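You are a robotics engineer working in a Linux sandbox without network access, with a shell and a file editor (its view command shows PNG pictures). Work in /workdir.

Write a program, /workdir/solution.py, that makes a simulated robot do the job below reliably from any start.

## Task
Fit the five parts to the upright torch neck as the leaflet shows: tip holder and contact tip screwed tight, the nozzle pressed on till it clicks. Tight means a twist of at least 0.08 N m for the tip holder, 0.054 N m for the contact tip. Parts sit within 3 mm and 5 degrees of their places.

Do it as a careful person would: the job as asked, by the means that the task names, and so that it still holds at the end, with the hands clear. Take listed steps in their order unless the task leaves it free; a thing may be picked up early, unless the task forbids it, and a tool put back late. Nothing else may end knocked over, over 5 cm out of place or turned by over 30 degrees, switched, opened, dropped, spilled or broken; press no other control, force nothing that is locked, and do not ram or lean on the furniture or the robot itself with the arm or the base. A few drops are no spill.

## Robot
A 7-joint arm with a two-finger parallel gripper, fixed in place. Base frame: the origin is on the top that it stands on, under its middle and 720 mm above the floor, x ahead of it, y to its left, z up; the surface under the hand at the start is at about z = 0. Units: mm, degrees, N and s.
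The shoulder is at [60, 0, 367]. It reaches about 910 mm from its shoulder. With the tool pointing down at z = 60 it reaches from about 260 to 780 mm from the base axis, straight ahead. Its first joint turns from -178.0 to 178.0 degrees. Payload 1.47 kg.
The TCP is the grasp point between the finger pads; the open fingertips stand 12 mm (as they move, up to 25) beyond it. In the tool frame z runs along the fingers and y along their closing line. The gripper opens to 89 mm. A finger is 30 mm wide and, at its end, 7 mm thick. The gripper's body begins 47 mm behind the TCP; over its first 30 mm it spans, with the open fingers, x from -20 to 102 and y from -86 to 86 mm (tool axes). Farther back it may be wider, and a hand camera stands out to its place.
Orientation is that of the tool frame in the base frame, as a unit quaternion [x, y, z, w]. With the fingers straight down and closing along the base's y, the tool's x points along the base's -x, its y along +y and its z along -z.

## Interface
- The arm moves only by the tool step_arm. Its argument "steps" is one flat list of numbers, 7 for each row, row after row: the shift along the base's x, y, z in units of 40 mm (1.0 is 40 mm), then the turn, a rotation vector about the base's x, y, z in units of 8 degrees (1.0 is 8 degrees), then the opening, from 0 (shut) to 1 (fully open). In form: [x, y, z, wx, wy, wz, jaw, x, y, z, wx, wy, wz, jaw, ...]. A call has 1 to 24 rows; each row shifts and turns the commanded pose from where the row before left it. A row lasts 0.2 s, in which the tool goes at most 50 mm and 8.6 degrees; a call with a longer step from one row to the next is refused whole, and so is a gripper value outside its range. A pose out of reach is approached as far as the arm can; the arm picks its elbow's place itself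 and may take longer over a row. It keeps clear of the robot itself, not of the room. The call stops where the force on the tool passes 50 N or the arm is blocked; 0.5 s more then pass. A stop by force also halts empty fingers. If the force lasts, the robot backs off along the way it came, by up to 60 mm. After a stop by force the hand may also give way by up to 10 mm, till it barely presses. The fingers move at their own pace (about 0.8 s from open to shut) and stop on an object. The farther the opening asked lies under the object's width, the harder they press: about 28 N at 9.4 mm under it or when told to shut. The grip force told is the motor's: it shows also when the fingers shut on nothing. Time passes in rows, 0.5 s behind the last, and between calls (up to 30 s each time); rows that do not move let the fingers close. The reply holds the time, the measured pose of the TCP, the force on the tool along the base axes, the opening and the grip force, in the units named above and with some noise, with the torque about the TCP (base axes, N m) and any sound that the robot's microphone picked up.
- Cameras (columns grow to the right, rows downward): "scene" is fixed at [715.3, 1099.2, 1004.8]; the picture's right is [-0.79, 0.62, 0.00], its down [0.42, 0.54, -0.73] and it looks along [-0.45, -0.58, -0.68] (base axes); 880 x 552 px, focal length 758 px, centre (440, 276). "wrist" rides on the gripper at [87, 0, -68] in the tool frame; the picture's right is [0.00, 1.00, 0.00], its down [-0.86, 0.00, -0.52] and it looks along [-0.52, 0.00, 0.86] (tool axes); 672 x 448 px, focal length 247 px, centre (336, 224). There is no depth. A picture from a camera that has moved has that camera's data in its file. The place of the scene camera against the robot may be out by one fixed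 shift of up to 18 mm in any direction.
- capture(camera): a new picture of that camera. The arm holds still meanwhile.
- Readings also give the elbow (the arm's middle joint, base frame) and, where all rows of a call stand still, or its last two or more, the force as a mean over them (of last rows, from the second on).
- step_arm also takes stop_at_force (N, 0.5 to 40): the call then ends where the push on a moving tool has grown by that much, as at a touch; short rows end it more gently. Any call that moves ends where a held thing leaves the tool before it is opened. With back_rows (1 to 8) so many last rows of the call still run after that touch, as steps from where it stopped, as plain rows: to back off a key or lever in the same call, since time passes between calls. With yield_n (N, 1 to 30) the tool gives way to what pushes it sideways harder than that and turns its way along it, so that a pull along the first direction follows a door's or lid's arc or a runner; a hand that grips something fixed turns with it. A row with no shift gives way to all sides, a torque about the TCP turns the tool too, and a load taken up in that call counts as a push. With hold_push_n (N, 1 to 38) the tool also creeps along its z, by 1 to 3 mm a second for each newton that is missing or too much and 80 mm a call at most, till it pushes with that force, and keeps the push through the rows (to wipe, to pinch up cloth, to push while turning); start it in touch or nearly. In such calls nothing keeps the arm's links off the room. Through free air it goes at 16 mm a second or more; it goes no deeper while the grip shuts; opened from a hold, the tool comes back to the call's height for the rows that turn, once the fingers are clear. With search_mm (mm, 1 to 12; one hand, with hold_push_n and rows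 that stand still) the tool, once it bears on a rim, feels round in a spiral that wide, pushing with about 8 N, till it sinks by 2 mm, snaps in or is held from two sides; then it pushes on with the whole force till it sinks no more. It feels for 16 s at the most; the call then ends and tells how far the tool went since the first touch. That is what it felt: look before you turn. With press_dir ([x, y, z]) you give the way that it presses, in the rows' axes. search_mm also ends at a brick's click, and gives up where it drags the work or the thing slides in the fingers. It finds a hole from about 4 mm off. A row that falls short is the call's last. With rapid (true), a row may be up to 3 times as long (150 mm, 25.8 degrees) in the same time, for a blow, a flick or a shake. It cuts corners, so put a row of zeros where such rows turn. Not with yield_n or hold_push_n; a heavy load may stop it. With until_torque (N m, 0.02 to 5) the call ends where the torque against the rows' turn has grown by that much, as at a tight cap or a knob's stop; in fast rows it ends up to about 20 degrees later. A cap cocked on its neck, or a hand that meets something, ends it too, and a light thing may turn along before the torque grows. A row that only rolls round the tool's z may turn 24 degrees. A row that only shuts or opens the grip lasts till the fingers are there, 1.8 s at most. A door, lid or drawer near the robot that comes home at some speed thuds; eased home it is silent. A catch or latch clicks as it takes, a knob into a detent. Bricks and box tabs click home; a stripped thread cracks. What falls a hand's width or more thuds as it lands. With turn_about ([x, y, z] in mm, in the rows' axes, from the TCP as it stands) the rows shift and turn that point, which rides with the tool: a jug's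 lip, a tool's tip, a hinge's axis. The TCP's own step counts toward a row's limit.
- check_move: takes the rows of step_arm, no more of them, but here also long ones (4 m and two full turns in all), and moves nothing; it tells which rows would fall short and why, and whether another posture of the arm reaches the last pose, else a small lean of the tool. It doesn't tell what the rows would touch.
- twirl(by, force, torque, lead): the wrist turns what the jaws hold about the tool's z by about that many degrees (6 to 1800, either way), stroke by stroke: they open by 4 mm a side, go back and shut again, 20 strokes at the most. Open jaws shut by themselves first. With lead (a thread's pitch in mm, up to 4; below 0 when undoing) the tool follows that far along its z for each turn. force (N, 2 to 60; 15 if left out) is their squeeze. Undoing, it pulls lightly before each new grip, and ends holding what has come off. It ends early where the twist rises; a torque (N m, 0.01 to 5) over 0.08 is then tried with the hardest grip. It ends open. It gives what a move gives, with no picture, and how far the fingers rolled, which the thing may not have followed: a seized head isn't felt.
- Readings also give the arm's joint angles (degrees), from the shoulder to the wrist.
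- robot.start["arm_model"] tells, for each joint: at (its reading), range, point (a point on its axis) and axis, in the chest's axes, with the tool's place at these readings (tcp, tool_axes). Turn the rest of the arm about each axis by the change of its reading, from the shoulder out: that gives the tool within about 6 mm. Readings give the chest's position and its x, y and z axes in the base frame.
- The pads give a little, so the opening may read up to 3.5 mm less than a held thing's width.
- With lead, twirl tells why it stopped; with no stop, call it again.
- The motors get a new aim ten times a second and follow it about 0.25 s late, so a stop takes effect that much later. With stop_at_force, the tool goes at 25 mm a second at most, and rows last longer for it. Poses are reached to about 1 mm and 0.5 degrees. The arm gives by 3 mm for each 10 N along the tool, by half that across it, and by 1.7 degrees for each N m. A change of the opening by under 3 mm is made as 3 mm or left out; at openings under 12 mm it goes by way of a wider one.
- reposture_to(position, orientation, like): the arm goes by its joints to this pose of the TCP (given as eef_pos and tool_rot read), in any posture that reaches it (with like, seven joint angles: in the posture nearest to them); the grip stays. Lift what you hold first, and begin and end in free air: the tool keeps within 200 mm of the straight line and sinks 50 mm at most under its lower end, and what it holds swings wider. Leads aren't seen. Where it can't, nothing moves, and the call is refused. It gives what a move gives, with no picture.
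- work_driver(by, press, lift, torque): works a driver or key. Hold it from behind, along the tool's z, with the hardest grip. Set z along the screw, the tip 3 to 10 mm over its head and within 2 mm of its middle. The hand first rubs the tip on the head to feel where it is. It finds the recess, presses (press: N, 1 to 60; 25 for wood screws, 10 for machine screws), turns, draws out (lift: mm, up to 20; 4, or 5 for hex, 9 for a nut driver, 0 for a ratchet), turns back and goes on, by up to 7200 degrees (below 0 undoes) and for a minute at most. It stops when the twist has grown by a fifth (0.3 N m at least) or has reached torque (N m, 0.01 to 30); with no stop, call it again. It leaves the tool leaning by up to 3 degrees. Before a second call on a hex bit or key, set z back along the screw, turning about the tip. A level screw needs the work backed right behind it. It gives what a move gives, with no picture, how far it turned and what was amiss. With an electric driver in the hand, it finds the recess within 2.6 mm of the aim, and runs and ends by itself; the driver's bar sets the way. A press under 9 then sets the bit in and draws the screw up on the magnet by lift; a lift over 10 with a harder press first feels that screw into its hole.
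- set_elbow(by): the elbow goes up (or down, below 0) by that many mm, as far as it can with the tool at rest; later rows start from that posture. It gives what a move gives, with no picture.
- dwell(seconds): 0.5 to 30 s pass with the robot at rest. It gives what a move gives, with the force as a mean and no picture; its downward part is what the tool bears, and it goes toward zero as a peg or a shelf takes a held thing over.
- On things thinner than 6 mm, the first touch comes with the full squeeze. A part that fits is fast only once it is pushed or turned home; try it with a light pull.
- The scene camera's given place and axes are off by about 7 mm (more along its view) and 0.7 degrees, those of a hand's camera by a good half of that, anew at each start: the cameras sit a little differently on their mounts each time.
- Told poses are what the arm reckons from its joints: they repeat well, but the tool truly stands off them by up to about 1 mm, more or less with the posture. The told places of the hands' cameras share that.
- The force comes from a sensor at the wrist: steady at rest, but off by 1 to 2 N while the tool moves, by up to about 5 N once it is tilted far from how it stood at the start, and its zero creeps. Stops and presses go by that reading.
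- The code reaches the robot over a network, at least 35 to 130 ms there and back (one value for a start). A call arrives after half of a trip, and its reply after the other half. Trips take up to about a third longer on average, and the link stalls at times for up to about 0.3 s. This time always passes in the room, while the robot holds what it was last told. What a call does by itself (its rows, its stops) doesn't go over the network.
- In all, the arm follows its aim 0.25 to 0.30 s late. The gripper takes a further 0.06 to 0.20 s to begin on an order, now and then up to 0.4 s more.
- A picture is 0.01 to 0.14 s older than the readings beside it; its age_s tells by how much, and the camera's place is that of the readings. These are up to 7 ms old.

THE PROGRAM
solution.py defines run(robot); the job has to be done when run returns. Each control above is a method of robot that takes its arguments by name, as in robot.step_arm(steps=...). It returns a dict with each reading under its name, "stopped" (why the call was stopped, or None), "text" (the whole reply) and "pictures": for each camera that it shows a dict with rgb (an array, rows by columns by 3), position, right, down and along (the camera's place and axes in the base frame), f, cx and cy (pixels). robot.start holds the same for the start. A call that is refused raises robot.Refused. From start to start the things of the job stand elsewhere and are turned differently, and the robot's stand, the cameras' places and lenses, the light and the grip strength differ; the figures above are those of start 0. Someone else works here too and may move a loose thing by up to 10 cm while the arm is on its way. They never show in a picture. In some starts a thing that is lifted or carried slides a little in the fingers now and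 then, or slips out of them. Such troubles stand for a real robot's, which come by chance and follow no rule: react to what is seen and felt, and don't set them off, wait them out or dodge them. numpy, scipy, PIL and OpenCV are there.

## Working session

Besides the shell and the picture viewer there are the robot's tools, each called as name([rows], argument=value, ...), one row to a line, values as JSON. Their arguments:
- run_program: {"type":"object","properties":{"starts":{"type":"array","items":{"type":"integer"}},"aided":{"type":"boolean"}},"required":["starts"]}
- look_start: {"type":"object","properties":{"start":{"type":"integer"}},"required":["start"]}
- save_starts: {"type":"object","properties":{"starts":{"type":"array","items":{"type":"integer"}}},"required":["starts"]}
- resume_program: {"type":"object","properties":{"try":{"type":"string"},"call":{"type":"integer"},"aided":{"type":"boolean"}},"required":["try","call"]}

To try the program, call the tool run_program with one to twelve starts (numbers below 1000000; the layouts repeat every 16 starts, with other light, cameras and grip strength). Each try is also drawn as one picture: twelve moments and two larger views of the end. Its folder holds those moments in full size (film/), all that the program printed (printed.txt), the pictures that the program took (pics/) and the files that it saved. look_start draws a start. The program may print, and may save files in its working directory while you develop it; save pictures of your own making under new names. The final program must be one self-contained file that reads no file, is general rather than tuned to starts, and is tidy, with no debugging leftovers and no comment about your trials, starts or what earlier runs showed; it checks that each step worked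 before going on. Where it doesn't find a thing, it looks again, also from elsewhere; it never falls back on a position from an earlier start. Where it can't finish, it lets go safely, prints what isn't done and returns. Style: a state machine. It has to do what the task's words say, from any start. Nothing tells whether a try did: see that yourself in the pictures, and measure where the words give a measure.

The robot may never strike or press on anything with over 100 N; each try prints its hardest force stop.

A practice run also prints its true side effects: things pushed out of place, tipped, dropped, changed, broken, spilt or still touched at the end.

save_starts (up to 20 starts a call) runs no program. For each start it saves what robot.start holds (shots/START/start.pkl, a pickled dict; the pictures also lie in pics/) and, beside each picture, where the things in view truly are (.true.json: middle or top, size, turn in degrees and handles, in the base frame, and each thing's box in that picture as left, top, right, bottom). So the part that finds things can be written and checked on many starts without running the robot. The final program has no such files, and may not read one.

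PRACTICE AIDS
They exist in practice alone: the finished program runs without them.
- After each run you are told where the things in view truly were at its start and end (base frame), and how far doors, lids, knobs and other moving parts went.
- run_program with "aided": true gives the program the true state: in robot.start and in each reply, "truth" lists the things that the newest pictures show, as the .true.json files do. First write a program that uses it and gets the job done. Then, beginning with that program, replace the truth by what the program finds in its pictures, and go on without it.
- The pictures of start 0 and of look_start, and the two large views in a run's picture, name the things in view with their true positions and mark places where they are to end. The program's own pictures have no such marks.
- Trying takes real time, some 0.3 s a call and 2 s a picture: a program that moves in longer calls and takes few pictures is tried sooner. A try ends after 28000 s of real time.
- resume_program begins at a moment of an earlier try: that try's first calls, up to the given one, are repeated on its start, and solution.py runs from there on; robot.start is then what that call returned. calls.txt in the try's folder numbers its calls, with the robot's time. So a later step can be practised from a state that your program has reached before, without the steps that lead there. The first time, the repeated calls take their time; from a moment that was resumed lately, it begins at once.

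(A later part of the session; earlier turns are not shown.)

View /tmp/a.png

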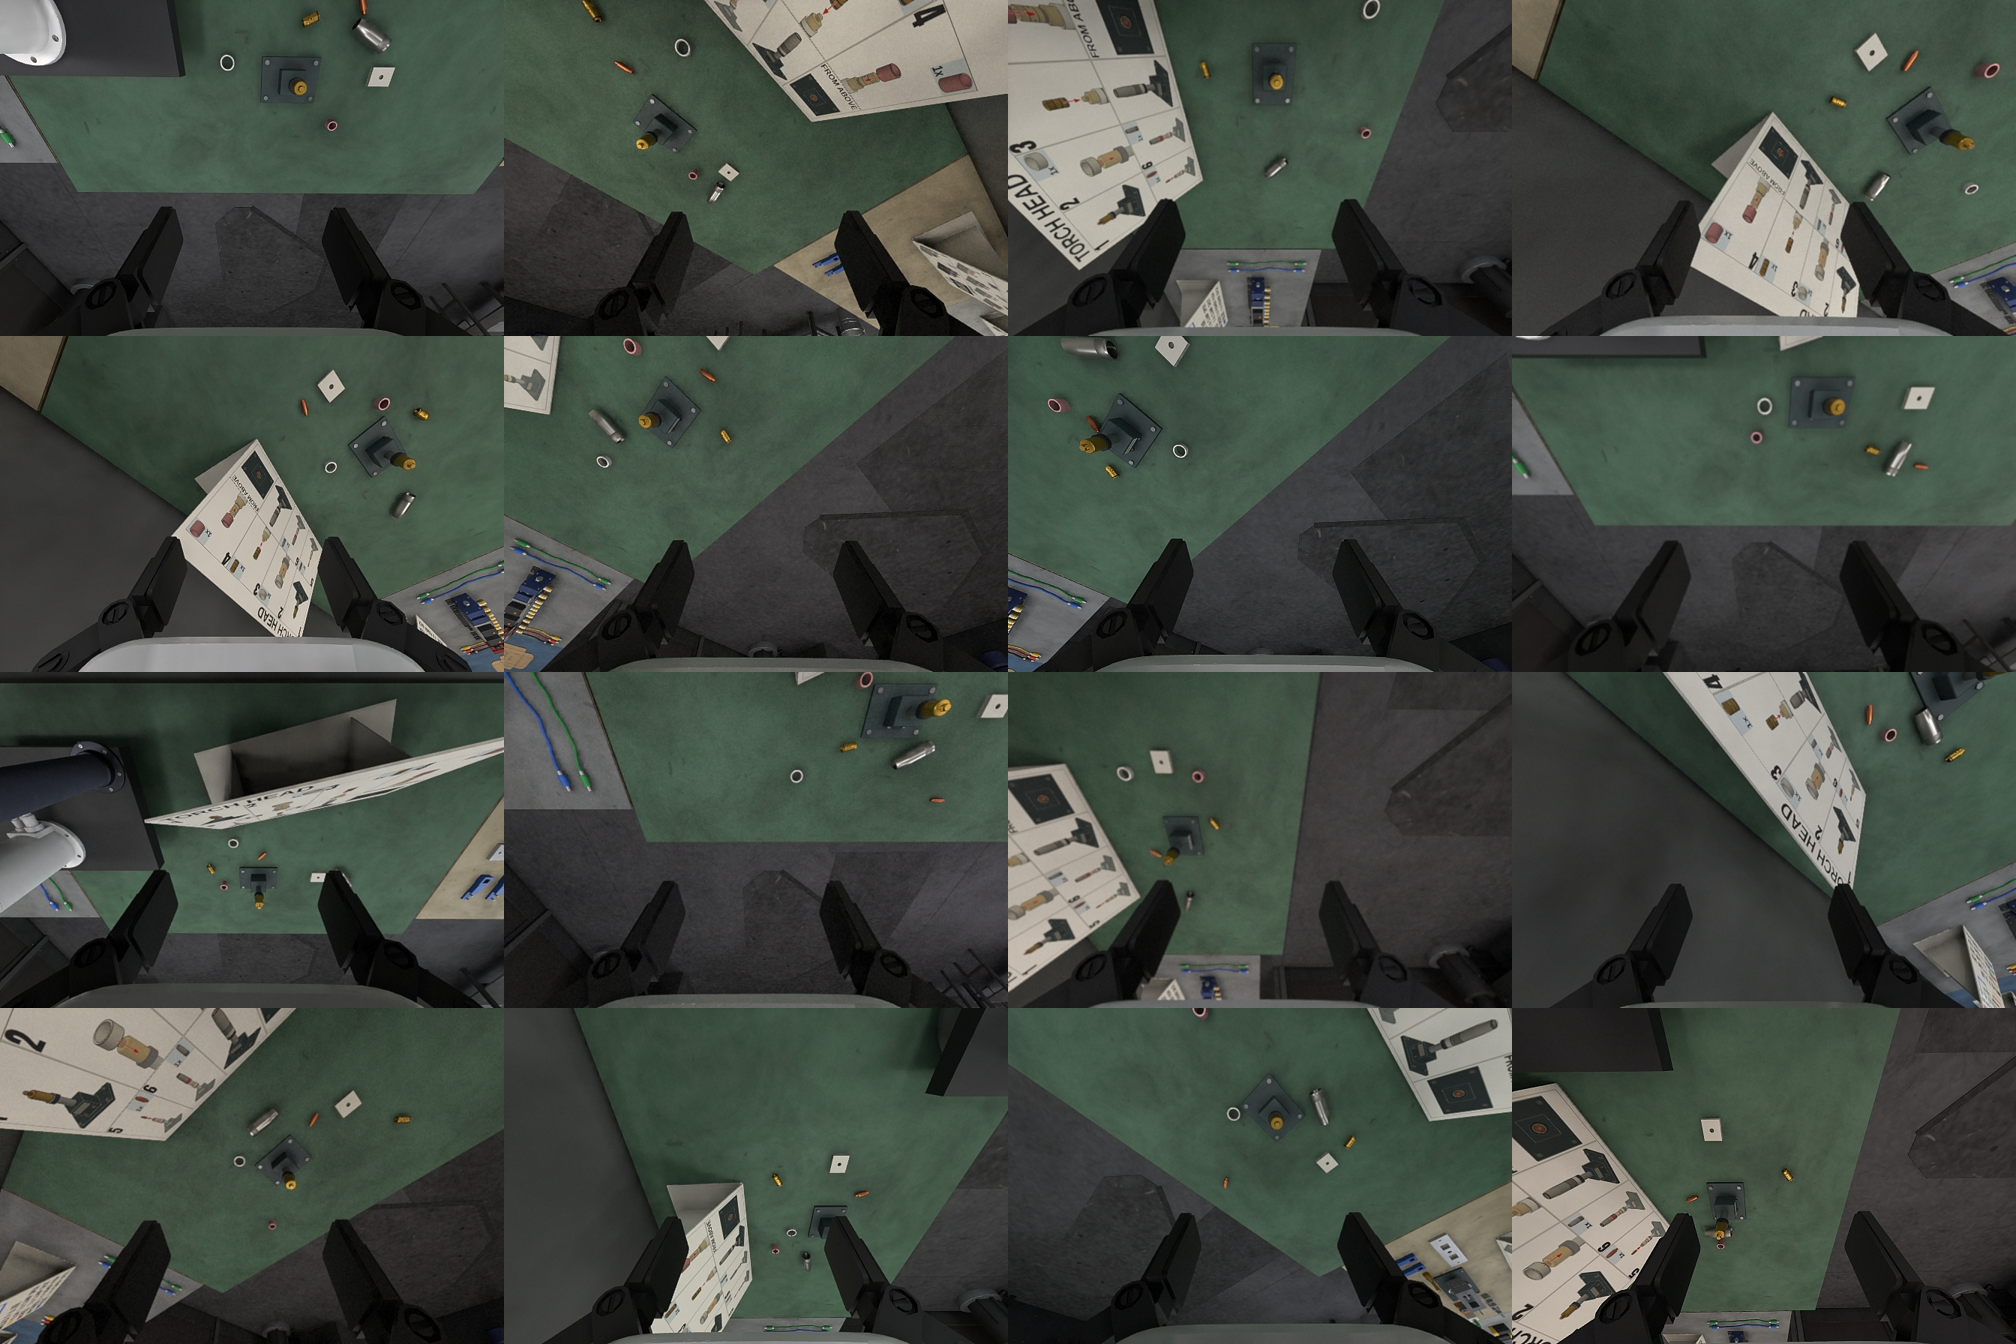

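```bash
cd /workdir && python3 -c "
import pickle,json,numpy as np
for i in range(16):
    d=pickle.load(open(f'shots/{i}/start.pkl','rb'));P=d['pictures']
    T={}
    for c in ('scene','wrist'):
        for t in json.load(open(f'shots/{i}/pics/000_{c}.true.json'))['things']: T[t['name']]=t
    print(i,d['eef_pos'],d['tool_rot'],d['joint angles'],d['chest position'],'scene',P['scene']['position'],P['scene']['f'],'wf',P['wrist']['f'],np.round(P['wrist']['position']-d['eef_pos'],1),P['wrist']['along'])
    for n in sorted(T):
        t=T[n];print('     ',n,t['centre'],'r=%.0f'%np.hypot(t['centre'][0]-60,t['centre'][1]),t['size'],t['yaw'],t['tilt'],t['foot_top_z'])
"
```

```text
0 [195.6, 335.4, 371.7] [0.001, 1.0, 0.0, 0.0] [60.4, -22.6, 6.6, 131.6, 2.7, 70.9, -114.3] [0.0, 0.1, 366.9] scene [ 715.3 1099.2 1004.8] 758.3 wf 247.1 [-86.9   1.5  68. ] [ 5.162e-01 -7.000e-04 -8.564e-01]
      contact tip [25.0, 532.0, 6.0] r=533 [12.0, 12.0, 33.0] 116.0 90 [-1.0, 13.0]
      gas diffuser [245.0, 523.0, 10.0] r=555 [22.0, 22.0, 20.0] -129.0 0 [0.0, 20.0]
      gas nozzle [72.0, 557.0, 14.0] r=557 [28.0, 28.0, 72.0] -28.0 90 [-4.0, 32.0]
      insulating ring [119.0, 285.0, 6.0] r=291 [28.0, 28.0, 12.0] 78.0 0 [0.0, 12.0]
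      tip holder [49.0, 442.0, 8.0] r=442 [16.0, 16.0, 28.0] 113.0 90 [0.0, 16.0]
1 [384.2, 370.5, 368.6] [0.001, 1.0, 0.0, -0.001] [41.7, 3.1, 7.3, 106.5, -0.4, 70.6, -130.8] [0.1, -0.1, 367.0] scene [1039.1  153.3  758.8] 728.8 wf 247.1 [-85.7   1.6  68.1] [ 0.5163 -0.0034 -0.8564]
      contact tip [312.0, 100.0, 6.0] r=271 [12.0, 12.0, 33.0] 56.0 90 [0.0, 12.0]
      gas diffuser [568.0, 196.0, 10.0] r=544 [22.0, 22.0, 20.0] -104.0 0 [0.0, 20.0]
      gas nozzle [633.0, 248.0, 14.0] r=624 [28.0, 28.0, 72.0] -33.0 90 [0.0, 28.0]
      insulating ring [280.0, 227.0, 6.0] r=316 [28.0, 28.0, 12.0] 76.0 0 [0.0, 12.0]
      leaflet [211.0, 416.0, 133.0] r=443 [420.0, 193.0, 265.0] 45.0 0 [0.0, 265.0]
      tip holder [224.0, 77.0, 8.0] r=181 [16.0, 16.0, 28.0] 23.0 90 [0.0, 16.0]
2 [475.9, 223.3, 384.1] [0.0, 1.0, 0.0, 0.0] [22.1, -1.2, 6.1, 108.9, 0.1, 72.4, -151.9] [-0.2, -0.0, 367.0] scene [-183.4  684.   672.8] 735.2 wf 247.1 [-86.9  -1.1  67.9] [ 0.516   0.002  -0.8566]
      contact tip [225.0, 354.0, 6.0] r=391 [12.0, 12.0, 33.0] -88.0 90 [0.0, 12.0]
      gas diffuser [560.0, 482.0, 10.0] r=694 [22.0, 22.0, 20.0] 160.0 0 [0.0, 20.0]
      gas nozzle [663.0, 266.0, 14.0] r=659 [28.0, 28.0, 72.0] -44.0 90 [0.0, 28.0]
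      insulating ring [324.0, 426.0, 6.0] r=501 [28.0, 28.0, 12.0] 178.0 0 [0.0, 12.0]
      leaflet [504.0, -54.0, 133.0] r=447 [420.0, 193.0, 265.0] -176.0 0 [0.0, 265.0]
      tip holder [423.0, 108.0, 8.0] r=379 [16.0, 16.0, 28.0] 13.0 90 [0.0, 16.0]
3 [447.4, -119.4, 322.3] [-0.001, 1.0, 0.0, 0.0] [-105.5, -53.0, 68.3, 126.4, 48.3, 83.1, 123.3] [0.0, -0.2, 367.0] scene [477.7 966.1 638.2] 751.4 wf 247.1 [-85.8   1.2  68. ] [ 5.164e-01  8.000e-04 -8.564e-01]
      contact tip [367.0, 136.0, 6.0] r=336 [12.0, 12.0, 33.0] -20.0 90 [0.0, 12.0]
      gas diffuser [382.0, 276.0, 10.0] r=424 [22.0, 22.0, 20.0] 26.0 0 [0.0, 20.0]
      gas nozzle [639.0, 159.0, 14.0] r=600 [28.0, 28.0, 72.0] 162.0 90 [0.0, 28.0]
      insulating ring [649.0, 402.0, 6.0] r=713 [28.0, 28.0, 12.0] -54.0 0 [0.0, 12.0]
      leaflet [680.0, -42.0, 133.0] r=621 [420.0, 193.0, 265.0] -139.0 0 [0.0, 265.0]
      tip holder [438.0, 20.0, 8.0] r=379 [16.0, 16.0, 28.0] 71.0 90 [0.0, 16.0]
4 [452.7, -96.8, 378.8] [-0.001, 1.0, 0.0, 0.001] [-99.6, -47.3, 62.7, 120.1, 40.9, 87.1, 130.8] [0.1, -0.0, 367.0] scene [909.6 692.8 672.4] 656.0 wf 247.1 [-85.9  -2.   67.4] [ 5.177e-01 -8.000e-04 -8.556e-01]
      contact tip [394.0, 15.0, 6.0] r=334 [12.0, 12.0, 33.0] -156.0 90 [0.0, 12.0]
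      gas diffuser [386.0, 174.0, 10.0] r=370 [22.0, 22.0, 20.0] 36.0 0 [0.0, 20.0]
      gas nozzle [636.0, 323.0, 14.0] r=660 [28.0, 28.0, 72.0] -7.0 90 [0.0, 28.0]
      insulating ring [526.0, 98.0, 6.0] r=476 [28.0, 28.0, 12.0] -125.0 0 [0.0, 12.0]
      leaflet [687.0, -56.0, 133.0] r=629 [420.0, 193.0, 265.0] -148.0 0 [0.0, 265.0]
      tip holder [406.0, 269.0, 8.0] r=438 [16.0, 16.0, 28.0] -115.0 90 [0.0, 16.0]
5 [458.2, -67.7, 395.4] [-0.001, 1.0, -0.001, 0.0] [-95.6, -47.0, 61.4, 117.8, 39.8, 89.5, 135.3] [-0.1, -0.0, 367.0] scene [1093.1 -254.6  763.9] 758.3 wf 247.1 [-84.5   0.5  67.7] [ 5.174e-01 -4.000e-04 -8.558e-01]
      contact tip [341.0, -173.0, 6.0] r=330 [12.0, 12.0, 33.0] -122.0 90 [0.0, 12.0]
      gas diffuser [297.0, -309.0, 10.0] r=389 [22.0, 22.0, 20.0] 176.0 0 [0.0, 20.0]
      gas nozzle [437.0, -413.0, 14.0] r=559 [28.0, 28.0, 72.0] -148.0 90 [0.0, 28.0]
      insulating ring [521.0, -462.0, 6.0] r=653 [28.0, 28.0, 12.0] -129.0 0 [0.0, 12.0]
      tip holder [459.0, -147.0, 8.0] r=425 [16.0, 16.0, 28.0] 30.0 90 [0.0, 16.0]
6 [427.5, 7.1, 339.9] [0.0, 1.0, -0.002, 0.0] [78.5, -50.2, -59.3, 131.7, -42.0, 82.5, -141.8] [-0.1, -0.1, 366.9] scene [ 911.8 -326.2  853.3] 758.3 wf 247.1 [-85.9   2.4  68.1] [ 0.517  -0.0029 -0.856 ]
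      contact tip [396.0, -331.0, 8.0] r=472 [12.0, 12.0, 33.0] -91.0 106 [-4.0, 21.0]
      gas diffuser [362.0, -380.0, 10.0] r=485 [22.0, 22.0, 20.0] 163.0 0 [0.0, 20.0]
      gas nozzle [278.0, -279.0, 14.0] r=354 [28.0, 28.0, 72.0] -94.0 90 [0.0, 28.0]
      insulating ring [449.0, -168.0, 6.0] r=424 [28.0, 28.0, 12.0] -41.0 0 [0.0, 12.0]
      tip holder [496.0, -336.0, 8.0] r=550 [16.0, 16.0, 28.0] 23.0 90 [0.0, 16.0]
7 [264.1, 303.5, 363.2] [0.0, 1.0, 0.0, 0.0] [47.6, -21.5, 7.5, 132.1, 2.9, 69.3, -126.5] [0.1, 0.0, 367.0] scene [ 624.3 1036.1  700.9] 668.7 wf 247.1 [-87.8   1.   67.7] [ 0.5162 -0.0009 -0.8564]
      contact tip [332.0, 673.0, 6.0] r=726 [12.0, 12.0, 33.0] -101.0 90 [0.0, 12.0]
      gas diffuser [264.0, 287.0, 10.0] r=352 [22.0, 22.0, 20.0] -88.0 0 [0.0, 20.0]
      gas nozzle [311.0, 604.0, 14.0] r=654 [28.0, 28.0, 72.0] 168.0 90 [0.0, 28.0]
      insulating ring [206.0, 305.0, 6.0] r=338 [28.0, 28.0, 12.0] 151.0 0 [0.0, 12.0]
      tip holder [294.0, 545.0, 8.0] r=593 [16.0, 16.0, 28.0] 72.0 90 [0.0, 16.0]
8 [-81.9, 443.4, 383.7] [0.0, 1.0, 0.0, 0.0] [99.7, -2.5, 7.9, 110.4, 0.4, 72.1, -72.5] [-0.2, 0.0, 367.0] scene [763.7 143.5 616. ] 717.3 wf 247.1 [-84.8  -0.9  67.7] [ 0.5171  0.0013 -0.8559]
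      contact tip [162.0, 475.0, 6.0] r=486 [12.0, 12.0, 33.0] 140.0 90 [0.0, 12.0]
      gas diffuser [278.0, 354.0, 10.0] r=416 [22.0, 22.0, 20.0] -128.0 0 [0.0, 20.0]
      gas nozzle [239.0, 730.0, 14.0] r=752 [28.0, 28.0, 72.0] -139.0 90 [0.0, 28.0]
      insulating ring [115.0, 392.0, 6.0] r=396 [28.0, 28.0, 12.0] 114.0 0 [0.0, 12.0]
      leaflet [-70.0, 542.0, 133.0] r=557 [420.0, 193.0, 265.0] 103.0 0 [0.0, 265.0]
      tip holder [211.0, 317.0, 8.0] r=351 [16.0, 16.0, 28.0] -161.0 90 [0.0, 16.0]
9 [369.9, 128.5, 385.0] [0.0, 1.0, 0.0, 0.0] [68.3, -36.0, -35.6, 132.9, -20.5, 78.5, -137.5] [-0.0, -0.0, 366.8] scene [ 516.1 1115.6  602.8] 727.2 wf 247.1 [-85.    0.4  67.7] [ 5.157e-01  2.000e-04 -8.568e-01]
      contact tip [433.0, 587.0, 6.0] r=695 [12.0, 12.0, 33.0] -93.0 90 [0.0, 12.0]
      gas diffuser [204.0, 331.0, 10.0] r=361 [22.0, 22.0, 20.0] 113.0 0 [0.0, 20.0]
      gas nozzle [332.0, 472.0, 14.0] r=545 [28.0, 28.0, 72.0] -57.0 90 [0.0, 28.0]
      insulating ring [375.0, 226.0, 6.0] r=388 [28.0, 28.0, 12.0] -82.0 0 [0.0, 12.0]
      tip holder [314.0, 332.0, 8.0] r=418 [16.0, 16.0, 28.0] -76.0 90 [0.0, 16.0]
10 [320.1, 399.3, 373.0] [0.0, 1.0, 0.0, 0.0] [50.0, -0.1, 6.9, 109.5, 0.0, 70.7, -123.1] [0.1, -0.1, 366.9] scene [-269.   743.1  866. ] 758.3 wf 247.1 [-88.1   1.2  67.7] [ 5.169e-01  6.000e-04 -8.560e-01]
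      contact tip [539.0, 108.0, 6.0] r=491 [12.0, 12.0, 33.0] 56.0 90 [0.0, 12.0]
      gas diffuser [323.0, 268.0, 10.0] r=375 [22.0, 22.0, 20.0] 30.0 0 [0.0, 20.0]
      gas nozzle [733.0, 169.0, 14.0] r=694 [28.0, 28.0, 72.0] -19.0 90 [0.0, 28.0]
      insulating ring [320.0, 103.0, 6.0] r=280 [28.0, 28.0, 12.0] 60.0 0 [0.0, 12.0]
      tip holder [443.0, 288.0, 8.0] r=479 [16.0, 16.0, 28.0] -149.0 90 [0.0, 16.0]
11 [509.7, 3.7, 383.4] [0.0, 1.0, -0.002, 0.001] [90.1, -33.1, -72.7, 111.9, -32.1, 80.7, -153.8] [0.1, 0.1, 367.0] scene [584.9 979.5 635.5] 758.3 wf 247.1 [-88.    0.8  68.1] [ 0.5181 -0.0011 -0.8553]
      contact tip [396.0, 216.0, 6.0] r=399 [12.0, 12.0, 33.0] -167.0 90 [0.0, 12.0]
      gas diffuser [431.0, 263.0, 10.0] r=455 [22.0, 22.0, 20.0] -161.0 0 [0.0, 20.0]
      gas nozzle [415.0, 335.0, 14.0] r=488 [28.0, 28.0, 72.0] -136.0 90 [0.0, 28.0]
      insulating ring [222.0, 392.0, 6.0] r=424 [28.0, 28.0, 12.0] -142.0 0 [0.0, 12.0]
      leaflet [448.0, 51.0, 133.0] r=391 [420.0, 193.0, 265.0] -143.0 0 [0.0, 265.0]
      tip holder [469.0, 423.0, 8.0] r=588 [16.0, 16.0, 28.0] -47.0 90 [0.0, 16.0]
12 [353.7, -288.0, 371.9] [0.0, 1.0, 0.0, 0.0] [-51.0, -12.7, 6.0, 122.9, 1.4, 69.8, 134.3] [0.0, -0.0, 366.9] scene [324.1 356.  856.6] 726.2 wf 247.1 [-84.9   0.1  67.9] [ 5.173e-01 -1.000e-04 -8.558e-01]
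      contact tip [379.0, -141.0, 6.0] r=349 [12.0, 12.0, 33.0] 160.0 90 [0.0, 12.0]
      gas diffuser [702.0, -216.0, 10.0] r=677 [22.0, 22.0, 20.0] -109.0 0 [0.0, 20.0]
      gas nozzle [382.0, -255.0, 14.0] r=411 [28.0, 28.0, 72.0] 129.0 90 [0.0, 28.0]
      insulating ring [481.0, -312.0, 6.0] r=524 [28.0, 28.0, 12.0] -145.0 0 [0.0, 12.0]
      leaflet [219.0, -391.0, 133.0] r=422 [420.0, 193.0, 265.0] 130.0 0 [0.0, 265.0]
      tip holder [377.0, 61.0, 8.0] r=323 [16.0, 16.0, 28.0] 91.0 90 [0.0, 16.0]
13 [188.2, -399.6, 319.5] [0.0, 1.0, -0.001, 0.0] [-77.2, -9.0, 4.8, 128.0, 0.9, 60.9, 107.1] [-0.1, 0.1, 366.8] scene [893.6  81.4 874. ] 725.0 wf 247.1 [-86.1   1.5  67.8] [ 0.5176 -0.0018 -0.8556]
      contact tip [383.0, -129.0, 6.0] r=348 [12.0, 12.0, 33.0] 109.0 90 [0.0, 12.0]
      gas diffuser [592.0, -340.0, 10.0] r=631 [22.0, 22.0, 20.0] -79.0 0 [0.0, 20.0]
      gas nozzle [658.0, -232.0, 14.0] r=641 [28.0, 28.0, 72.0] 12.0 90 [0.0, 28.0]
      insulating ring [520.0, -296.0, 6.0] r=547 [28.0, 28.0, 12.0] -125.0 0 [0.0, 12.0]
      tip holder [339.0, -348.0, 8.0] r=446 [16.0, 16.0, 28.0] 30.0 90 [0.0, 16.0]
14 [439.2, 197.8, 359.1] [0.0, 1.0, 0.0, 0.0] [52.1, -9.9, -23.0, 121.4, -4.2, 67.8, -149.0] [-0.0, 0.0, 367.1] scene [ 145.  -487.   702.3] 758.3 wf 247.1 [-84.9   0.6  68.1] [ 5.172e-01  4.000e-04 -8.558e-01]
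      contact tip [623.0, 98.0, 6.0] r=571 [12.0, 12.0, 33.0] -17.0 90 [0.0, 12.0]
      gas diffuser [267.0, 91.0, 10.0] r=226 [22.0, 22.0, 20.0] -57.0 0 [0.0, 20.0]
      gas nozzle [429.0, 322.0, 14.0] r=490 [28.0, 28.0, 72.0] 26.0 90 [0.0, 28.0]
      insulating ring [442.0, 135.0, 6.0] r=405 [28.0, 28.0, 12.0] -155.0 0 [0.0, 12.0]
      leaflet [244.0, 495.0, 133.0] r=528 [420.0, 193.0, 265.0] 45.0 0 [0.0, 265.0]
      tip holder [509.0, 407.0, 8.0] r=606 [16.0, 16.0, 28.0] -26.0 90 [0.0, 16.0]
15 [214.3, 349.8, 313.8] [0.0, 1.0, 0.0, 0.0] [58.5, -16.0, 7.2, 135.6, 2.3, 60.3, -115.7] [0.0, -0.1, 366.9] scene [844.8 795.1 741.2] 758.3 wf 247.1 [-85.9  -1.5  68.1] [ 5.166e-01 -8.000e-04 -8.562e-01]
      contact tip [422.0, 163.0, 6.0] r=397 [12.0, 12.0, 33.0] 112.0 90 [0.0, 12.0]
      gas diffuser [589.0, 217.0, 10.0] r=572 [22.0, 22.0, 20.0] 89.0 0 [0.0, 20.0]
      gas nozzle [537.0, 217.0, 14.0] r=524 [28.0, 28.0, 72.0] -86.0 90 [0.0, 28.0]
      insulating ring [487.0, 132.0, 6.0] r=447 [28.0, 28.0, 12.0] -110.0 0 [0.0, 12.0]
      tip holder [352.0, 401.0, 8.0] r=496 [16.0, 16.0, 28.0] 35.0 90 [0.0, 16.0]
```

look_start(start=9)

```text
t: 0.0
eef_pos: [369.9, 128.5, 385.0]
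tool_rot: [0.0, 1.0, 0.0, 0.0]
ft_force: [0.0, 0.0, 0.0]
moment: [0.0, 0.0, 0.0]
grip_width: 88.8
grip_force: 0.1
joint angles: [68.3, -36.0, -35.6, 132.9, -20.5, 78.5, -137.5]
elbow: [37.0, -139.0, 629.0]
chest position: [-0.0, -0.0, 366.8]
chest axes: [[1.0, -0.0004, 0.0], [0.0004, 1.0, 0.0], [0.0, 0.0, 1.0]]
pictures: runs/002_start9/pics/000_scene.png, runs/002_start9/pics/000_wrist.png
```

```bash
cd /workdir && mkdir -p dev && cat > dev/geo.py <<'E'
import numpy as np, pickle, json
def ray(c,u,v):
    d=np.array(c['along'])+np.array(c['right'])*(u-c['cx'])/c['f']+np.array(c['down'])*(v-c['cy'])/c['f']
    return d/np.linalg.norm(d)
def onz(c,u,v,z=0):
    d=ray(c,u,v);p=np.array(c['position']);return p+d*(z-p[2])/d[2]
def proj(c,P):
    q=np.array(P,float)-np.array(c['position']);z=q@np.array(c['along'])
    return np.stack([c['cx']+c['f']*(q@np.array(c['right']))/z,c['cy']+c['f']*(q@np.array(c['down']))/z],-1)
def start(i): return pickle.load(open(f'/workdir/shots/{i}/start.pkl','rb'))
def truth(i):
    T={}
    for c in ('scene','wrist'):
        for t in json.load(open(f'/workdir/shots/{i}/pics/000_{c}.true.json'))['things']: T[t['name']]=t
    return T
E
cd dev && python3 -c "
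from geo import *
P=start(0)['pictures']
w=P['wrist'];s=P['scene']
for uv in [(348,137),(419,137),(351,76),(428,76)]: print(onz(w,*uv,5))
for z in (80,100,120): print(onz(w,400,117,z),onz(s,458,307,z))
print(onz(w,508,102,10))
for uv in [(303,161),(391,243),(507,191)]: print(onz(s,*uv,100))
print(onz(w,241,100,100))
"
```

```text
[198.60491332 357.0150217    5.        ]
[198.69120013 477.31142106   5.        ]
[109.93431118 359.38967725   5.        ]
[110.02714029 475.58863476   5.        ]
[157.18029618 422.99944265  80.        ] [128.8294595  400.07174005  80.        ]
[154.48470006 418.21215087 100.        ] [141.51264593 415.19129584 100.        ]
[151.78910394 413.42485909 120.        ] [154.19583236 430.31085164 120.        ]
[145.01107589 605.81373142  10.        ]
[ 126.78685849 -116.21322816  100.        ]
[134.47679483 211.59309201 100.        ]
[-138.8337758   224.07412998  100.        ]
[134.93480599 219.66236407 100.        ]
```

View /workdir/runs/002_start9/pics/000_scene.png

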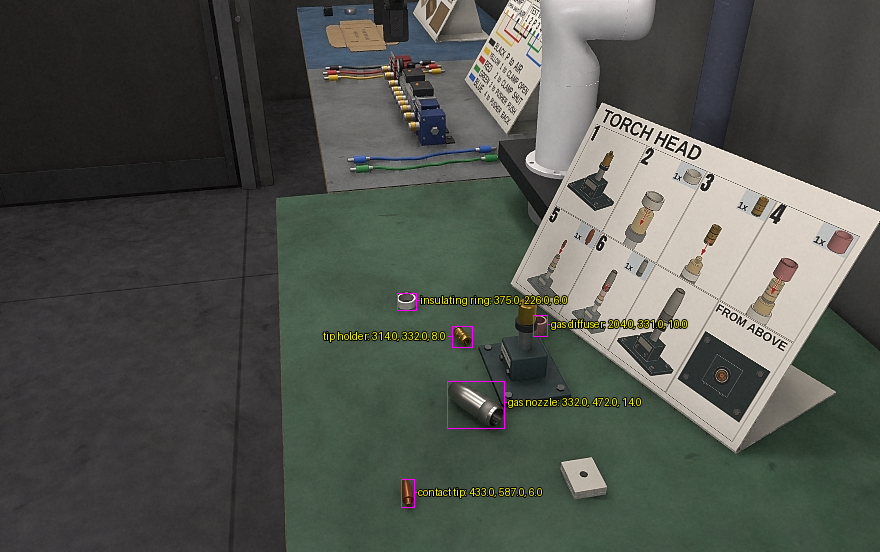

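```bash
cd /workdir && cat > dev/lib0.py <<'E'
import numpy as np, pickle, time
from scipy.spatial.transform import Rotation as Rot
def rz(a): return Rot.from_euler('z',a,degrees=True).as_matrix()
def ry(a): return Rot.from_euler('y',a,degrees=True).as_matrix()
def rx(a): return Rot.from_euler('x',a,degrees=True).as_matrix()
DOWN=np.diag([-1.,1,-1])
def tool(yaw,tilt=0): return rz(yaw)@DOWN@ry(tilt)
class A:
    def __init__(s,robot):
        s.r=robot; s.last=robot.start; s.sync(); s.jaw=min(1,s.last['grip_width']/89); s.n=0
    def sync(s):
        s.p=np.array(s.last['eef_pos'],float); s.R=Rot.from_quat(s.last['tool_rot']).as_matrix()
    def show(s,tag=''):
        l=s.last; print(tag,'t',l['t'],l['eef_pos'],l['tool_rot'],'F',l['ft_force'],'M',l['moment'],'w',l['grip_width'],l['grip_force'],l['joint angles'],'stop',l['stopped'],list(l.get('pictures',{})))
    def move(s,p=None,R=None,jaw=None,v=40,w=8,hold=0,sync=True,**k):
        if sync: s.sync()
        p=s.p if p is None else np.array(p,float); R=s.R if R is None else R
        if jaw is not None: s.jaw=jaw/89
        d=p-s.p; rv=np.degrees(Rot.from_matrix(R@s.R.T).as_rotvec())
        n=int(max(1,np.ceil(np.linalg.norm(d)/v),np.ceil(np.linalg.norm(rv)/w)))
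        rows=[list(d/n/40)+list(rv/n/8)+[s.jaw]]*n+[[0]*6+[s.jaw]]*hold
        for i in range(0,len(rows),24):
            s.last=s.r.step_arm(steps=[float(x) for r in rows[i:i+24] for x in r],**k)
            if s.last['stopped']: break
        s.p=p;s.R=R
        return s.last
    def snap(s,name,cam='wrist'):
        r=s.r.capture(camera=cam); s.last=r
        pickle.dump(r,open(f'{name}.pkl','wb')); return r
E
cat dev/lib0.py > solution.py && cat >> solution.py <<'E'
def run(robot):
    a=A(robot)
    print(robot.start.get('truth'))
    N=np.array([154,421,0.])
    t0=time.time()
    a.move(N+[0,0,250],tool(0)); print(a.last['text']); print(a.last.keys(),time.time()-t0)
    a.move(N+[0,0,150],tool(0)); a.show(); a.snap('neck0')
    print(a.last['text'],time.time()-t0)
    a.move(N+[0,0,150],tool(90)); a.show(); a.snap('neck90')
    a.move(N+[0,0,150],tool(180)); a.show(); a.snap('neck180')
    a.move(N+[0,0,150],tool(90)); a.show()
    a.move(N+[0,10,120],tool(90,-35)); a.show(); a.snap('neckside')
    a.move(N+[0,0,200],tool(90)); a.show()
    for w in (60,40,28,16,8,0):
        a.move(jaw=w,hold=4); a.show(); a.snap(f'jaw{w}')
    a.move(jaw=89,hold=4)
    for name,P,yaw in (('holder',[49,442,0],113+90),('tip',[25,532,0],116+90),('block',[145,606,0],90),('diff',[245,523,0],90)):
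        a.move(np.r_[a.p[:2],200])
        a.move(np.r_[P[:2],200],tool(yaw)); a.show()
        a.move(np.r_[P[:2],50]); a.show(); a.snap(name)
    a.move(np.r_[a.p[:2],200])
    a.snap('scene','scene')
E
```

```text
(no output)
```

run_program(starts=[0], aided=true)

```text
start 0: the program crashed; ended at 3 s after 3 calls; force stops 0; side effects: none; picture: runs/003_start0/film.png
truly, at the start (base frame, mm): insulating ring middle [119.0, 285.0, 6.0], turned 78.0 degrees; gas diffuser middle [245.0, 523.0, 10.0], turned -129.0 degrees; tip holder middle [49.0, 442.0, 8.0], turned 113.0 degrees; contact tip middle [25.0, 532.0, 6.0], turned 116.0 degrees; gas nozzle middle [72.0, 557.0, 14.0], turned -28.0 degrees
truly, at the end (base frame, mm): insulating ring middle [119.0, 285.0, 6.0], turned 78.0 degrees; gas diffuser middle [245.0, 523.0, 10.0], turned -129.0 degrees; tip holder middle [49.0, 442.0, 8.0], turned 113.0 degrees; contact tip middle [25.0, 532.0, 6.0], turned 116.0 degrees; gas nozzle middle [72.0, 557.0, 14.0], turned -28.0 degrees; leaflet middle [-219.0, 374.0, 133.0], turned 80.0 degrees
[{'name': 'insulating ring', 'centre': [119.0, 285.0, 6.0], 'size': [28.0, 28.0, 12.0], 'yaw': 78.0, 'tilt': 0, 'foot_top_z': [0.0, 12.0]}, {'name': 'gas diffuser', 'centre': [245.0, 523.0, 10.0], 'size': [22.0, 22.0, 20.0], 'yaw': -129.0, 'tilt': 0, 'foot_top_z': [0.0, 20.0]}, {'name': 'tip holder', 'centre': [49.0, 442.0, 8.0], 'size': [16.0, 16.0, 28.0], 'yaw': 113.0, 'tilt': 90, 'foot_top_z': [0.0, 16.0]}, {'name': 'contact tip', 'centre': [25.0, 532.0, 6.0], 'size': [12.0, 12.0, 33.0], 'yaw': 116.0, 'tilt': 90, 'foot_top_z': [-1.0, 13.0]}, {'name': 'gas nozzle', 'centre': [72.0, 557.0, 14.0], 'size': [28.0, 28.0, 72.0], 'yaw':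 -28.0, 'tilt': 90, 'foot_top_z': [-4.0, 32.0]}]
t: 1.4
eef_pos: [153.3, 421.4, 251.3]
tool_rot: [0.001, 1.0, -0.001, 0.0]
ft_force: [0.6, 0.3, 0.1]
moment: [-0.04, 0.1, 0.01]
grip_width: 88.9
grip_force: 0.1
joint angles: [63.0, -1.5, 14.5, 131.9, 0.4, 49.6, -102.8]
elbow: [67.7, 44.1, 660.9]
joints allow a turn about the tool's z of: [270.0, -70.0]
chest position: [0.0, 0.1, 366.9]
chest axes: [[1.0, 0.0, 0.0], [0.0, 1.0, 0.0], [0.0, 0.0, 1.0]]
dict_keys(['stopped', 'text', 't', 'eef_pos', 'tool_rot', 'ft_force', 'moment', 'grip_width', 'grip_force', 'joint angles', 'elbow', "joints allow a turn about the tool's z of", 'chest position', 'chest axes', 'truth', 'pictures']) 0.6365184783935547
 t 2.7 [154.3, 421.1, 149.2] [0.001, 1.0, 0.0, 0.0] F [0.7, 0.7, 0.0] M [-0.08, 0.09, 0.0] w 88.9 0.0 [62.6, 11.4, 14.4, 136.8, -5.2, 32.3, -98.7] stop None []
taken 1.656041145324707
Traceback (most recent call last):
  File "solution.py", line 38, in run
    a.move(N+[0,0,150],tool(90)); a.show(); a.snap('neck90')
    ~~~~~~^^^^^^^^^^^^^^^^^^^^^^
  File "solution.py", line 16, in move
    if sync: s.sync()
             ~~~~~~^^
  File "solution.py", line 12, in sync
    s.p=np.array(s.last['eef_pos'],float); s.R=Rot.from_quat(s.last['tool_rot']).as_matrix()
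                 ~~~~~~^^^^^^^^^^^
KeyError: 'eef_pos'
```

```bash
cd /workdir && sed -i "s/r=s.r.capture(camera=cam); s.last=r/r=s.r.capture(camera=cam); r['state']=s.last/" dev/lib0.py solution.py
```

```text
(no output)
```

run_program(starts=[0], aided=true)

```text
start 0: the program ran to its end; ended at 47 s after 42 calls; force stops 0; side effects: none; picture: runs/004_start0/film.png
truly, at the start (base frame, mm): insulating ring middle [119.0, 285.0, 6.0], turned 78.0 degrees; gas diffuser middle [245.0, 523.0, 10.0], turned -129.0 degrees; tip holder middle [49.0, 442.0, 8.0], turned 113.0 degrees; contact tip middle [25.0, 532.0, 6.0], turned 116.0 degrees; gas nozzle middle [72.0, 557.0, 14.0], turned -28.0 degrees
truly, at the end (base frame, mm): gas diffuser middle [245.0, 523.0, 10.0], turned -129.0 degrees; tip holder middle [49.0, 442.0, 8.0], turned 113.0 degrees; contact tip middle [25.0, 532.0, 6.0], turned 116.0 degrees; gas nozzle middle [72.0, 557.0, 14.0], turned -28.0 degrees
[-0.04, 0.06, 0.0] w 88.9 0.1 [-1.5, 82.9, 99.7, 128.6, -78.6, 92.8, -142.0] stop None []
 t 15.5 [154.1, 421.1, 199.0] [0.708, -0.707, -0.001, 0.003] F [0.5, 0.1, -0.1] M [-0.02, 0.08, 0.01] w 59.8 0.0 [-1.2, 82.8, 99.6, 128.1, -78.1, 93.0, -142.3] stop None []
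 t 17.6 [154.0, 421.0, 199.0] [0.708, -0.706, -0.001, -0.001] F [0.4, 0.3, -0.3] M [-0.05, 0.06, 0.01] w 39.9 0.0 [-1.4, 82.8, 99.6, 128.5, -78.5, 92.8, -142.1] stop None []
 t 19.8 [154.0, 421.0, 199.0] [0.708, -0.706, -0.001, -0.001] F [0.4, 0.4, -0.5] M [-0.06, 0.06, 0.01] w 28.0 0.1 [-1.4, 82.8, 99.6, 128.5, -78.5, 92.8, -142.1] stop None []
 t 21.8 [154.0, 420.9, 198.9] [0.708, -0.706, -0.001, -0.001] F [0.3, 0.3, -0.4] M [-0.05, 0.04, 0.01] w 16.1 0.1 [-1.4, 82.8, 99.6, 128.5, -78.5, 92.8, -142.1] stop None []
 t 23.8 [154.0, 420.9, 198.9] [0.708, -0.706, -0.001, -0.001] F [0.4, 0.6, -0.3] M [-0.09, 0.06, 0.01] w 8.0 0.0 [-1.4, 82.8, 99.6, 128.5, -78.5, 92.8, -142.1] stop None []
 t 25.9 [154.0, 420.9, 198.8] [0.707, -0.707, -0.001, -0.001] F [0.3, 0.4, -0.4] M [-0.06, 0.04, 0.01] w 0.0 22.5 [-1.4, 82.8, 99.6, 128.5, -78.5, 92.8, -142.1] stop None []
 t 31.2 [117.4, 428.3, 199.7] [0.904, -0.426, 0.002, 0.0] F [0.3, 0.0, 0.0] M [0.01, 0.05, 0.0] w 88.9 0.1 [6.4, 94.2, 104.1, 127.8, -84.7, 103.9, -175.2] stop None []
 t 32.9 [49.2, 441.7, 49.9] [0.904, -0.427, 0.004, 0.001] F [0.2, 0.0, -0.2] M [0.0, 0.03, 0.01] w 88.9 0.0 [14.7, 96.4, 81.9, 126.3, -100.0, 87.7, -167.7] stop None []
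 t 35.5 [46.8, 451.8, 198.8] [0.934, -0.358, 0.002, 0.0] F [0.4, 0.3, -0.6] M [-0.05, 0.07, 0.0] w 88.9 0.0 [21.7, 104.1, 108.9, 123.6, -91.8, 113.5, -175.5] stop None []
 t 36.4 [47.3, 454.5, 192.4] [0.932, -0.363, 0.001, 0.004] F [0.1, 0.4, -0.2] M [-0.05, 0.02, 0.02] w 88.9 0.0 [21.4, 103.1, 107.4, 122.9, -91.6, 111.9, -175.4] stop None []
 t 39.2 [145.0, 605.5, 200.6] [-0.707, 0.707, -0.002, -0.001] F [0.4, 0.0, -0.3] M [-0.01, 0.06, 0.01] w 88.9 0.1 [35.3, 93.2, 105.6, 84.1, -94.9, 105.5, -151.7] stop None []
 t 40.7 [145.4, 606.1, 50.0] [0.708, -0.706, 0.002, 0.0] F [0.5, 0.4, 0.1] M [-0.08, 0.07, 0.0] w 88.9 0.0 [33.2, 99.9, 89.9, 84.7, -99.9, 89.3, -152.2] stop None []
 t 43.8 [244.8, 522.9, 199.1] [0.707, -0.707, 0.0, 0.001] F [0.6, 0.5, 0.3] M [-0.08, 0.08, -0.01] w 88.9 0.0 [12.9, 91.2, 102.2, 100.1, -88.8, 102.3, -157.0] stop None []
 t 45.2 [244.9, 523.3, 49.9] [-0.706, 0.708, -0.001, -0.002] F [0.3, 0.2, -0.3] M [-0.03, 0.06, 0.01] w 88.9 0.0 [11.5, 98.3, 86.3, 100.3, -98.6, 88.2, -157.7] stop None []
```

```bash
cd /workdir && ls -R runs/004_start0 | head -80; head -c 3500 runs/004_start0/printed.txt | tail -c 2600; cat runs/004_start0/calls.txt | head -20
```

```text
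runs/004_start0:
block.pkl
calls.txt
diff.pkl
film
film.png
holder.pkl
jaw0.pkl
jaw16.pkl
jaw28.pkl
jaw40.pkl
jaw60.pkl
jaw8.pkl
neck0.pkl
neck180.pkl
neck90.pkl
neckside.pkl
pics
printed.txt
scene.pkl
solution.py
tip.pkl

runs/004_start0/film:
00_0s.png
01_6s.png
02_11s.png
03_18s.png
04_24s.png
05_29s.png
06_29s.png
07_34s.png
08_41s.png
09_47s.png
10_47s.png
11_47s.png

runs/004_start0/pics:
000_scene.json
000_scene.png
000_wrist.json
000_wrist.png
003_wrist.json
003_wrist.png
006_wrist.json
006_wrist.png
008_wrist.json
008_wrist.png
012_wrist.json
012_wrist.png
015_wrist.json
015_wrist.png
018_wrist.json
018_wrist.png
020_wrist.json
020_wrist.png
022_wrist.json
022_wrist.png
025_wrist.json
025_wrist.png
027_wrist.json
027_wrist.png
033_wrist.json
033_wrist.png
038_wrist.json
038_wrist.png
043_wrist.json
043_wrist.png
047_wrist.json
047_wrist.png
050_scene.json
050_scene.png
 -102.8]
elbow: [68.0, 45.0, 661.0]
joints allow a turn about the tool's z of: [270.0, -70.0]
chest position: [0.0, 0.1, 366.9]
chest axes: [[1.0, 0.0, 0.0], [0.0, 1.0, 0.0], [0.0, 0.0, 1.0]]
dict_keys(['stopped', 'text', 't', 'eef_pos', 'tool_rot', 'ft_force', 'moment', 'grip_width', 'grip_force', 'joint angles', 'elbow', "joints allow a turn about the tool's z of", 'chest position', 'chest axes', 'truth', 'pictures']) 0.5462486743927002
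 t 2.7 [154.2, 421.8, 150.7] [0.001, 1.0, 0.0, 0.0] F [0.7, 0.6, 0.0] M [-0.08, 0.1, 0.0] w 88.9 0.1 [62.7, 11.3, 14.4, 136.6, -5.1, 32.7, -98.7] stop None []
t: 2.7
eef_pos: [154.2, 421.8, 150.7]
tool_rot: [0.001, 1.0, 0.0, 0.0]
ft_force: [0.7, 0.6, 0.0]
moment: [-0.08, 0.1, 0.0]
grip_width: 88.9
grip_force: 0.1
joint angles: [62.7, 11.3, 14.4, 136.6, -5.1, 32.7, -98.7]
elbow: [98.1, 101.1, 644.0]
joints allow a turn about the tool's z of: [300.0, -80.0]
chest position: [0.0, 0.1, 366.9]
chest axes: [[1.0, 0.0, 0.0], [0.0, 1.0, 0.0], [0.0, 0.0, 1.0]] 1.432337999343872
 t 5.9 [154.1, 420.2, 149.1] [0.71, -0.705, -0.003, 0.002] F [0.4, -0.1, -0.6] M [0.01, 0.07, 0.0] w 88.9 0.2 [24.2, 18.1, 51.8, 136.0, -24.4, 35.1, -175.4] stop None []
 t 8.0 [155.1, 420.5, 149.5] [0.882, -0.471, -0.002, 0.0] F [0.2, 0.2, 0.2] M [-0.03, 0.04, 0.0] w 88.9 0.1 [-1.5, 90.5, 94.7, 129.7, -87.2, 93.8, -175.5] stop None []
 t 9.8 [153.8, 421.2, 150.1] [-0.707, 0.707, -0.001, -0.001] F [0.4, 0.2, -0.2] M [-0.03, 0.06, 0.0] w 88.9 0.1 [-1.0, 89.3, 94.5, 129.5, -86.6, 93.1, -141.3] stop None []
 t 11.4 [153.7, 430.9, 120.4] [-0.674, 0.675, 0.214, 0.213] F [1.3, 0.3, 0.2] M [-0.07, 0.12, 0.12] w 88.9 0.0 [-25.3, 96.2, 75.3, 149.9, -128.4, 60.5, -137.8] stop None []
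 t 13.2 [153.4, 420.7, 199.2] [0.707, -0.707, -0.002, -0.002] F [0.5, 0.3, -0.1] M [-0.04, 0.06, 0.0] w 88.9 0.1 [-1.5, 82.9, 99.7, 128.6, -78.6, 92.8, -142.0] stop None []
 t 15.5 [154.1, 421.1, 199.0] [0.708, -0.707, -0.001, 0.003] F [0.5, 0.1, -0.1] M [-0.02, 0.08, 0.01] w 59.8 0.0 [-1.2, 82.8, 99.6, 128.1, -78.1, 93.0, -142.3] stop None []
 t 17.6 [154.0, 421.0, 199.0] [0.708, -0.706, -0.001, -0.001] F [0.4, 0.3, -0.3] M [-0.05, 0.06, 0.01] w 39.9 0.0 [-1.4, 82.8, 99.6, 128.5, -78.5, 92.8, -142.1] stop None []
 t 19.8 [154.0, 421.0, 199.0] [0.708, -0.706, -0.001, -0.001] F [0.4, 0.4, -0.5] M [-0.06, 0.06, 0.01] w 28.0 0.1 [-1.4, 82.8, 99.6, 128.5, -78.5, 92.8, -142.1] stop None []
 t 21.8 [154.0, 420.9, 198.9] [0.708, -0.706, -0.001, -0.001] F [0.3, 0.3, -0.4] M [-0.05, 0.04, 0.01] w 16.1 0.1 [-1.4, 82.8, 99.6, 128.5, -78.5, 92.8, -142.1] stop None []
 t 23.8 [154.0, 420.9, 198.9] 1 1.4 s step_arm
2 2.7 s step_arm
3 2.8 s capture
4 5.9 s step_arm
5 6.0 s capture
6 8.0 s step_arm
7 8.1 s capture
8 9.8 s step_arm
9 11.4 s step_arm
10 11.6 s capture
11 13.2 s step_arm
12 15.5 s step_arm
13 15.6 s capture
14 17.6 s step_arm
15 17.7 s capture
16 19.8 s step_arm
17 19.9 s capture
18 21.8 s step_arm
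19 21.9 s capture
20 23.8 s step_arm
```

View /workdir/runs/004_start0/film.png

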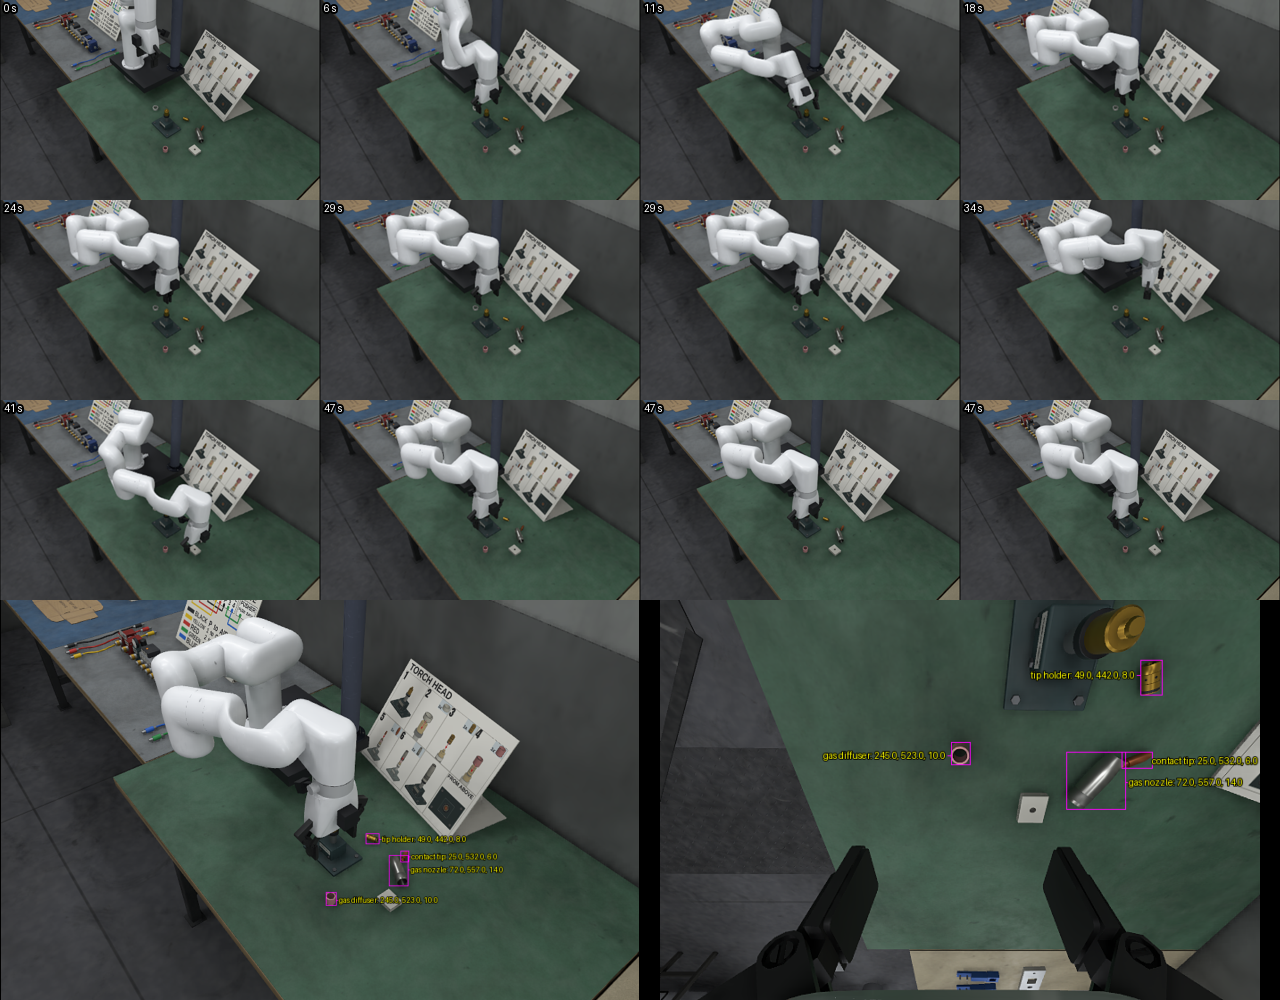

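```bash
cd /workdir && cat > dev/mont.py <<'E'
import sys,pickle,numpy as np
from PIL import Image,ImageDraw
def load(p):
    if p.endswith('.pkl'):
        r=pickle.load(open(p,'rb')); return Image.fromarray(list(r['pictures'].values())[0]['rgb'])
    return Image.open(p).convert('RGB')
def mont(files,out,cols=3,crop=None,scale=1):
    ims=[]
    for f in files:
        im=load(f) if isinstance(f,str) else f
        if crop: im=im.crop(crop)
        if scale!=1: im=im.resize((int(im.width*scale),int(im.height*scale)),Image.BICUBIC)
        if isinstance(f,str): ImageDraw.Draw(im).text((3,3),f.split('/')[-1],fill=(255,255,0))
        ims.append(im)
    w=max(i.width for i in ims);h=max(i.height for i in ims)
    W=Image.new('RGB',(w*cols,h*((len(ims)+cols-1)//cols)))
    for k,im in enumerate(ims): W.paste(im,((k%cols)*w,(k//cols)*h))
    W.save(out)
E
cd dev; python3 -c "
from mont import *
d='../runs/004_start0/'
mont([d+n+'.pkl' for n in 'neck0 neckside holder block jaw28 jaw0'.split()],'/tmp/a.png')
mont([load(d+'neck0.pkl').crop((276,170,396,290)).resize((720,720),Image.BICUBIC),load(d+'neckside.pkl').crop((236,200,436,400)).resize((720,720),Image.BICUBIC),load(d+'holder.pkl').crop((286,190,386,290)).resize((720,720),Image.BICUBIC),load(d+'block.pkl').crop((256,170,416,330)).resize((720,720),Image.BICUBIC)],'/tmp/b.png',2)
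"
```

```text
(no output)
```

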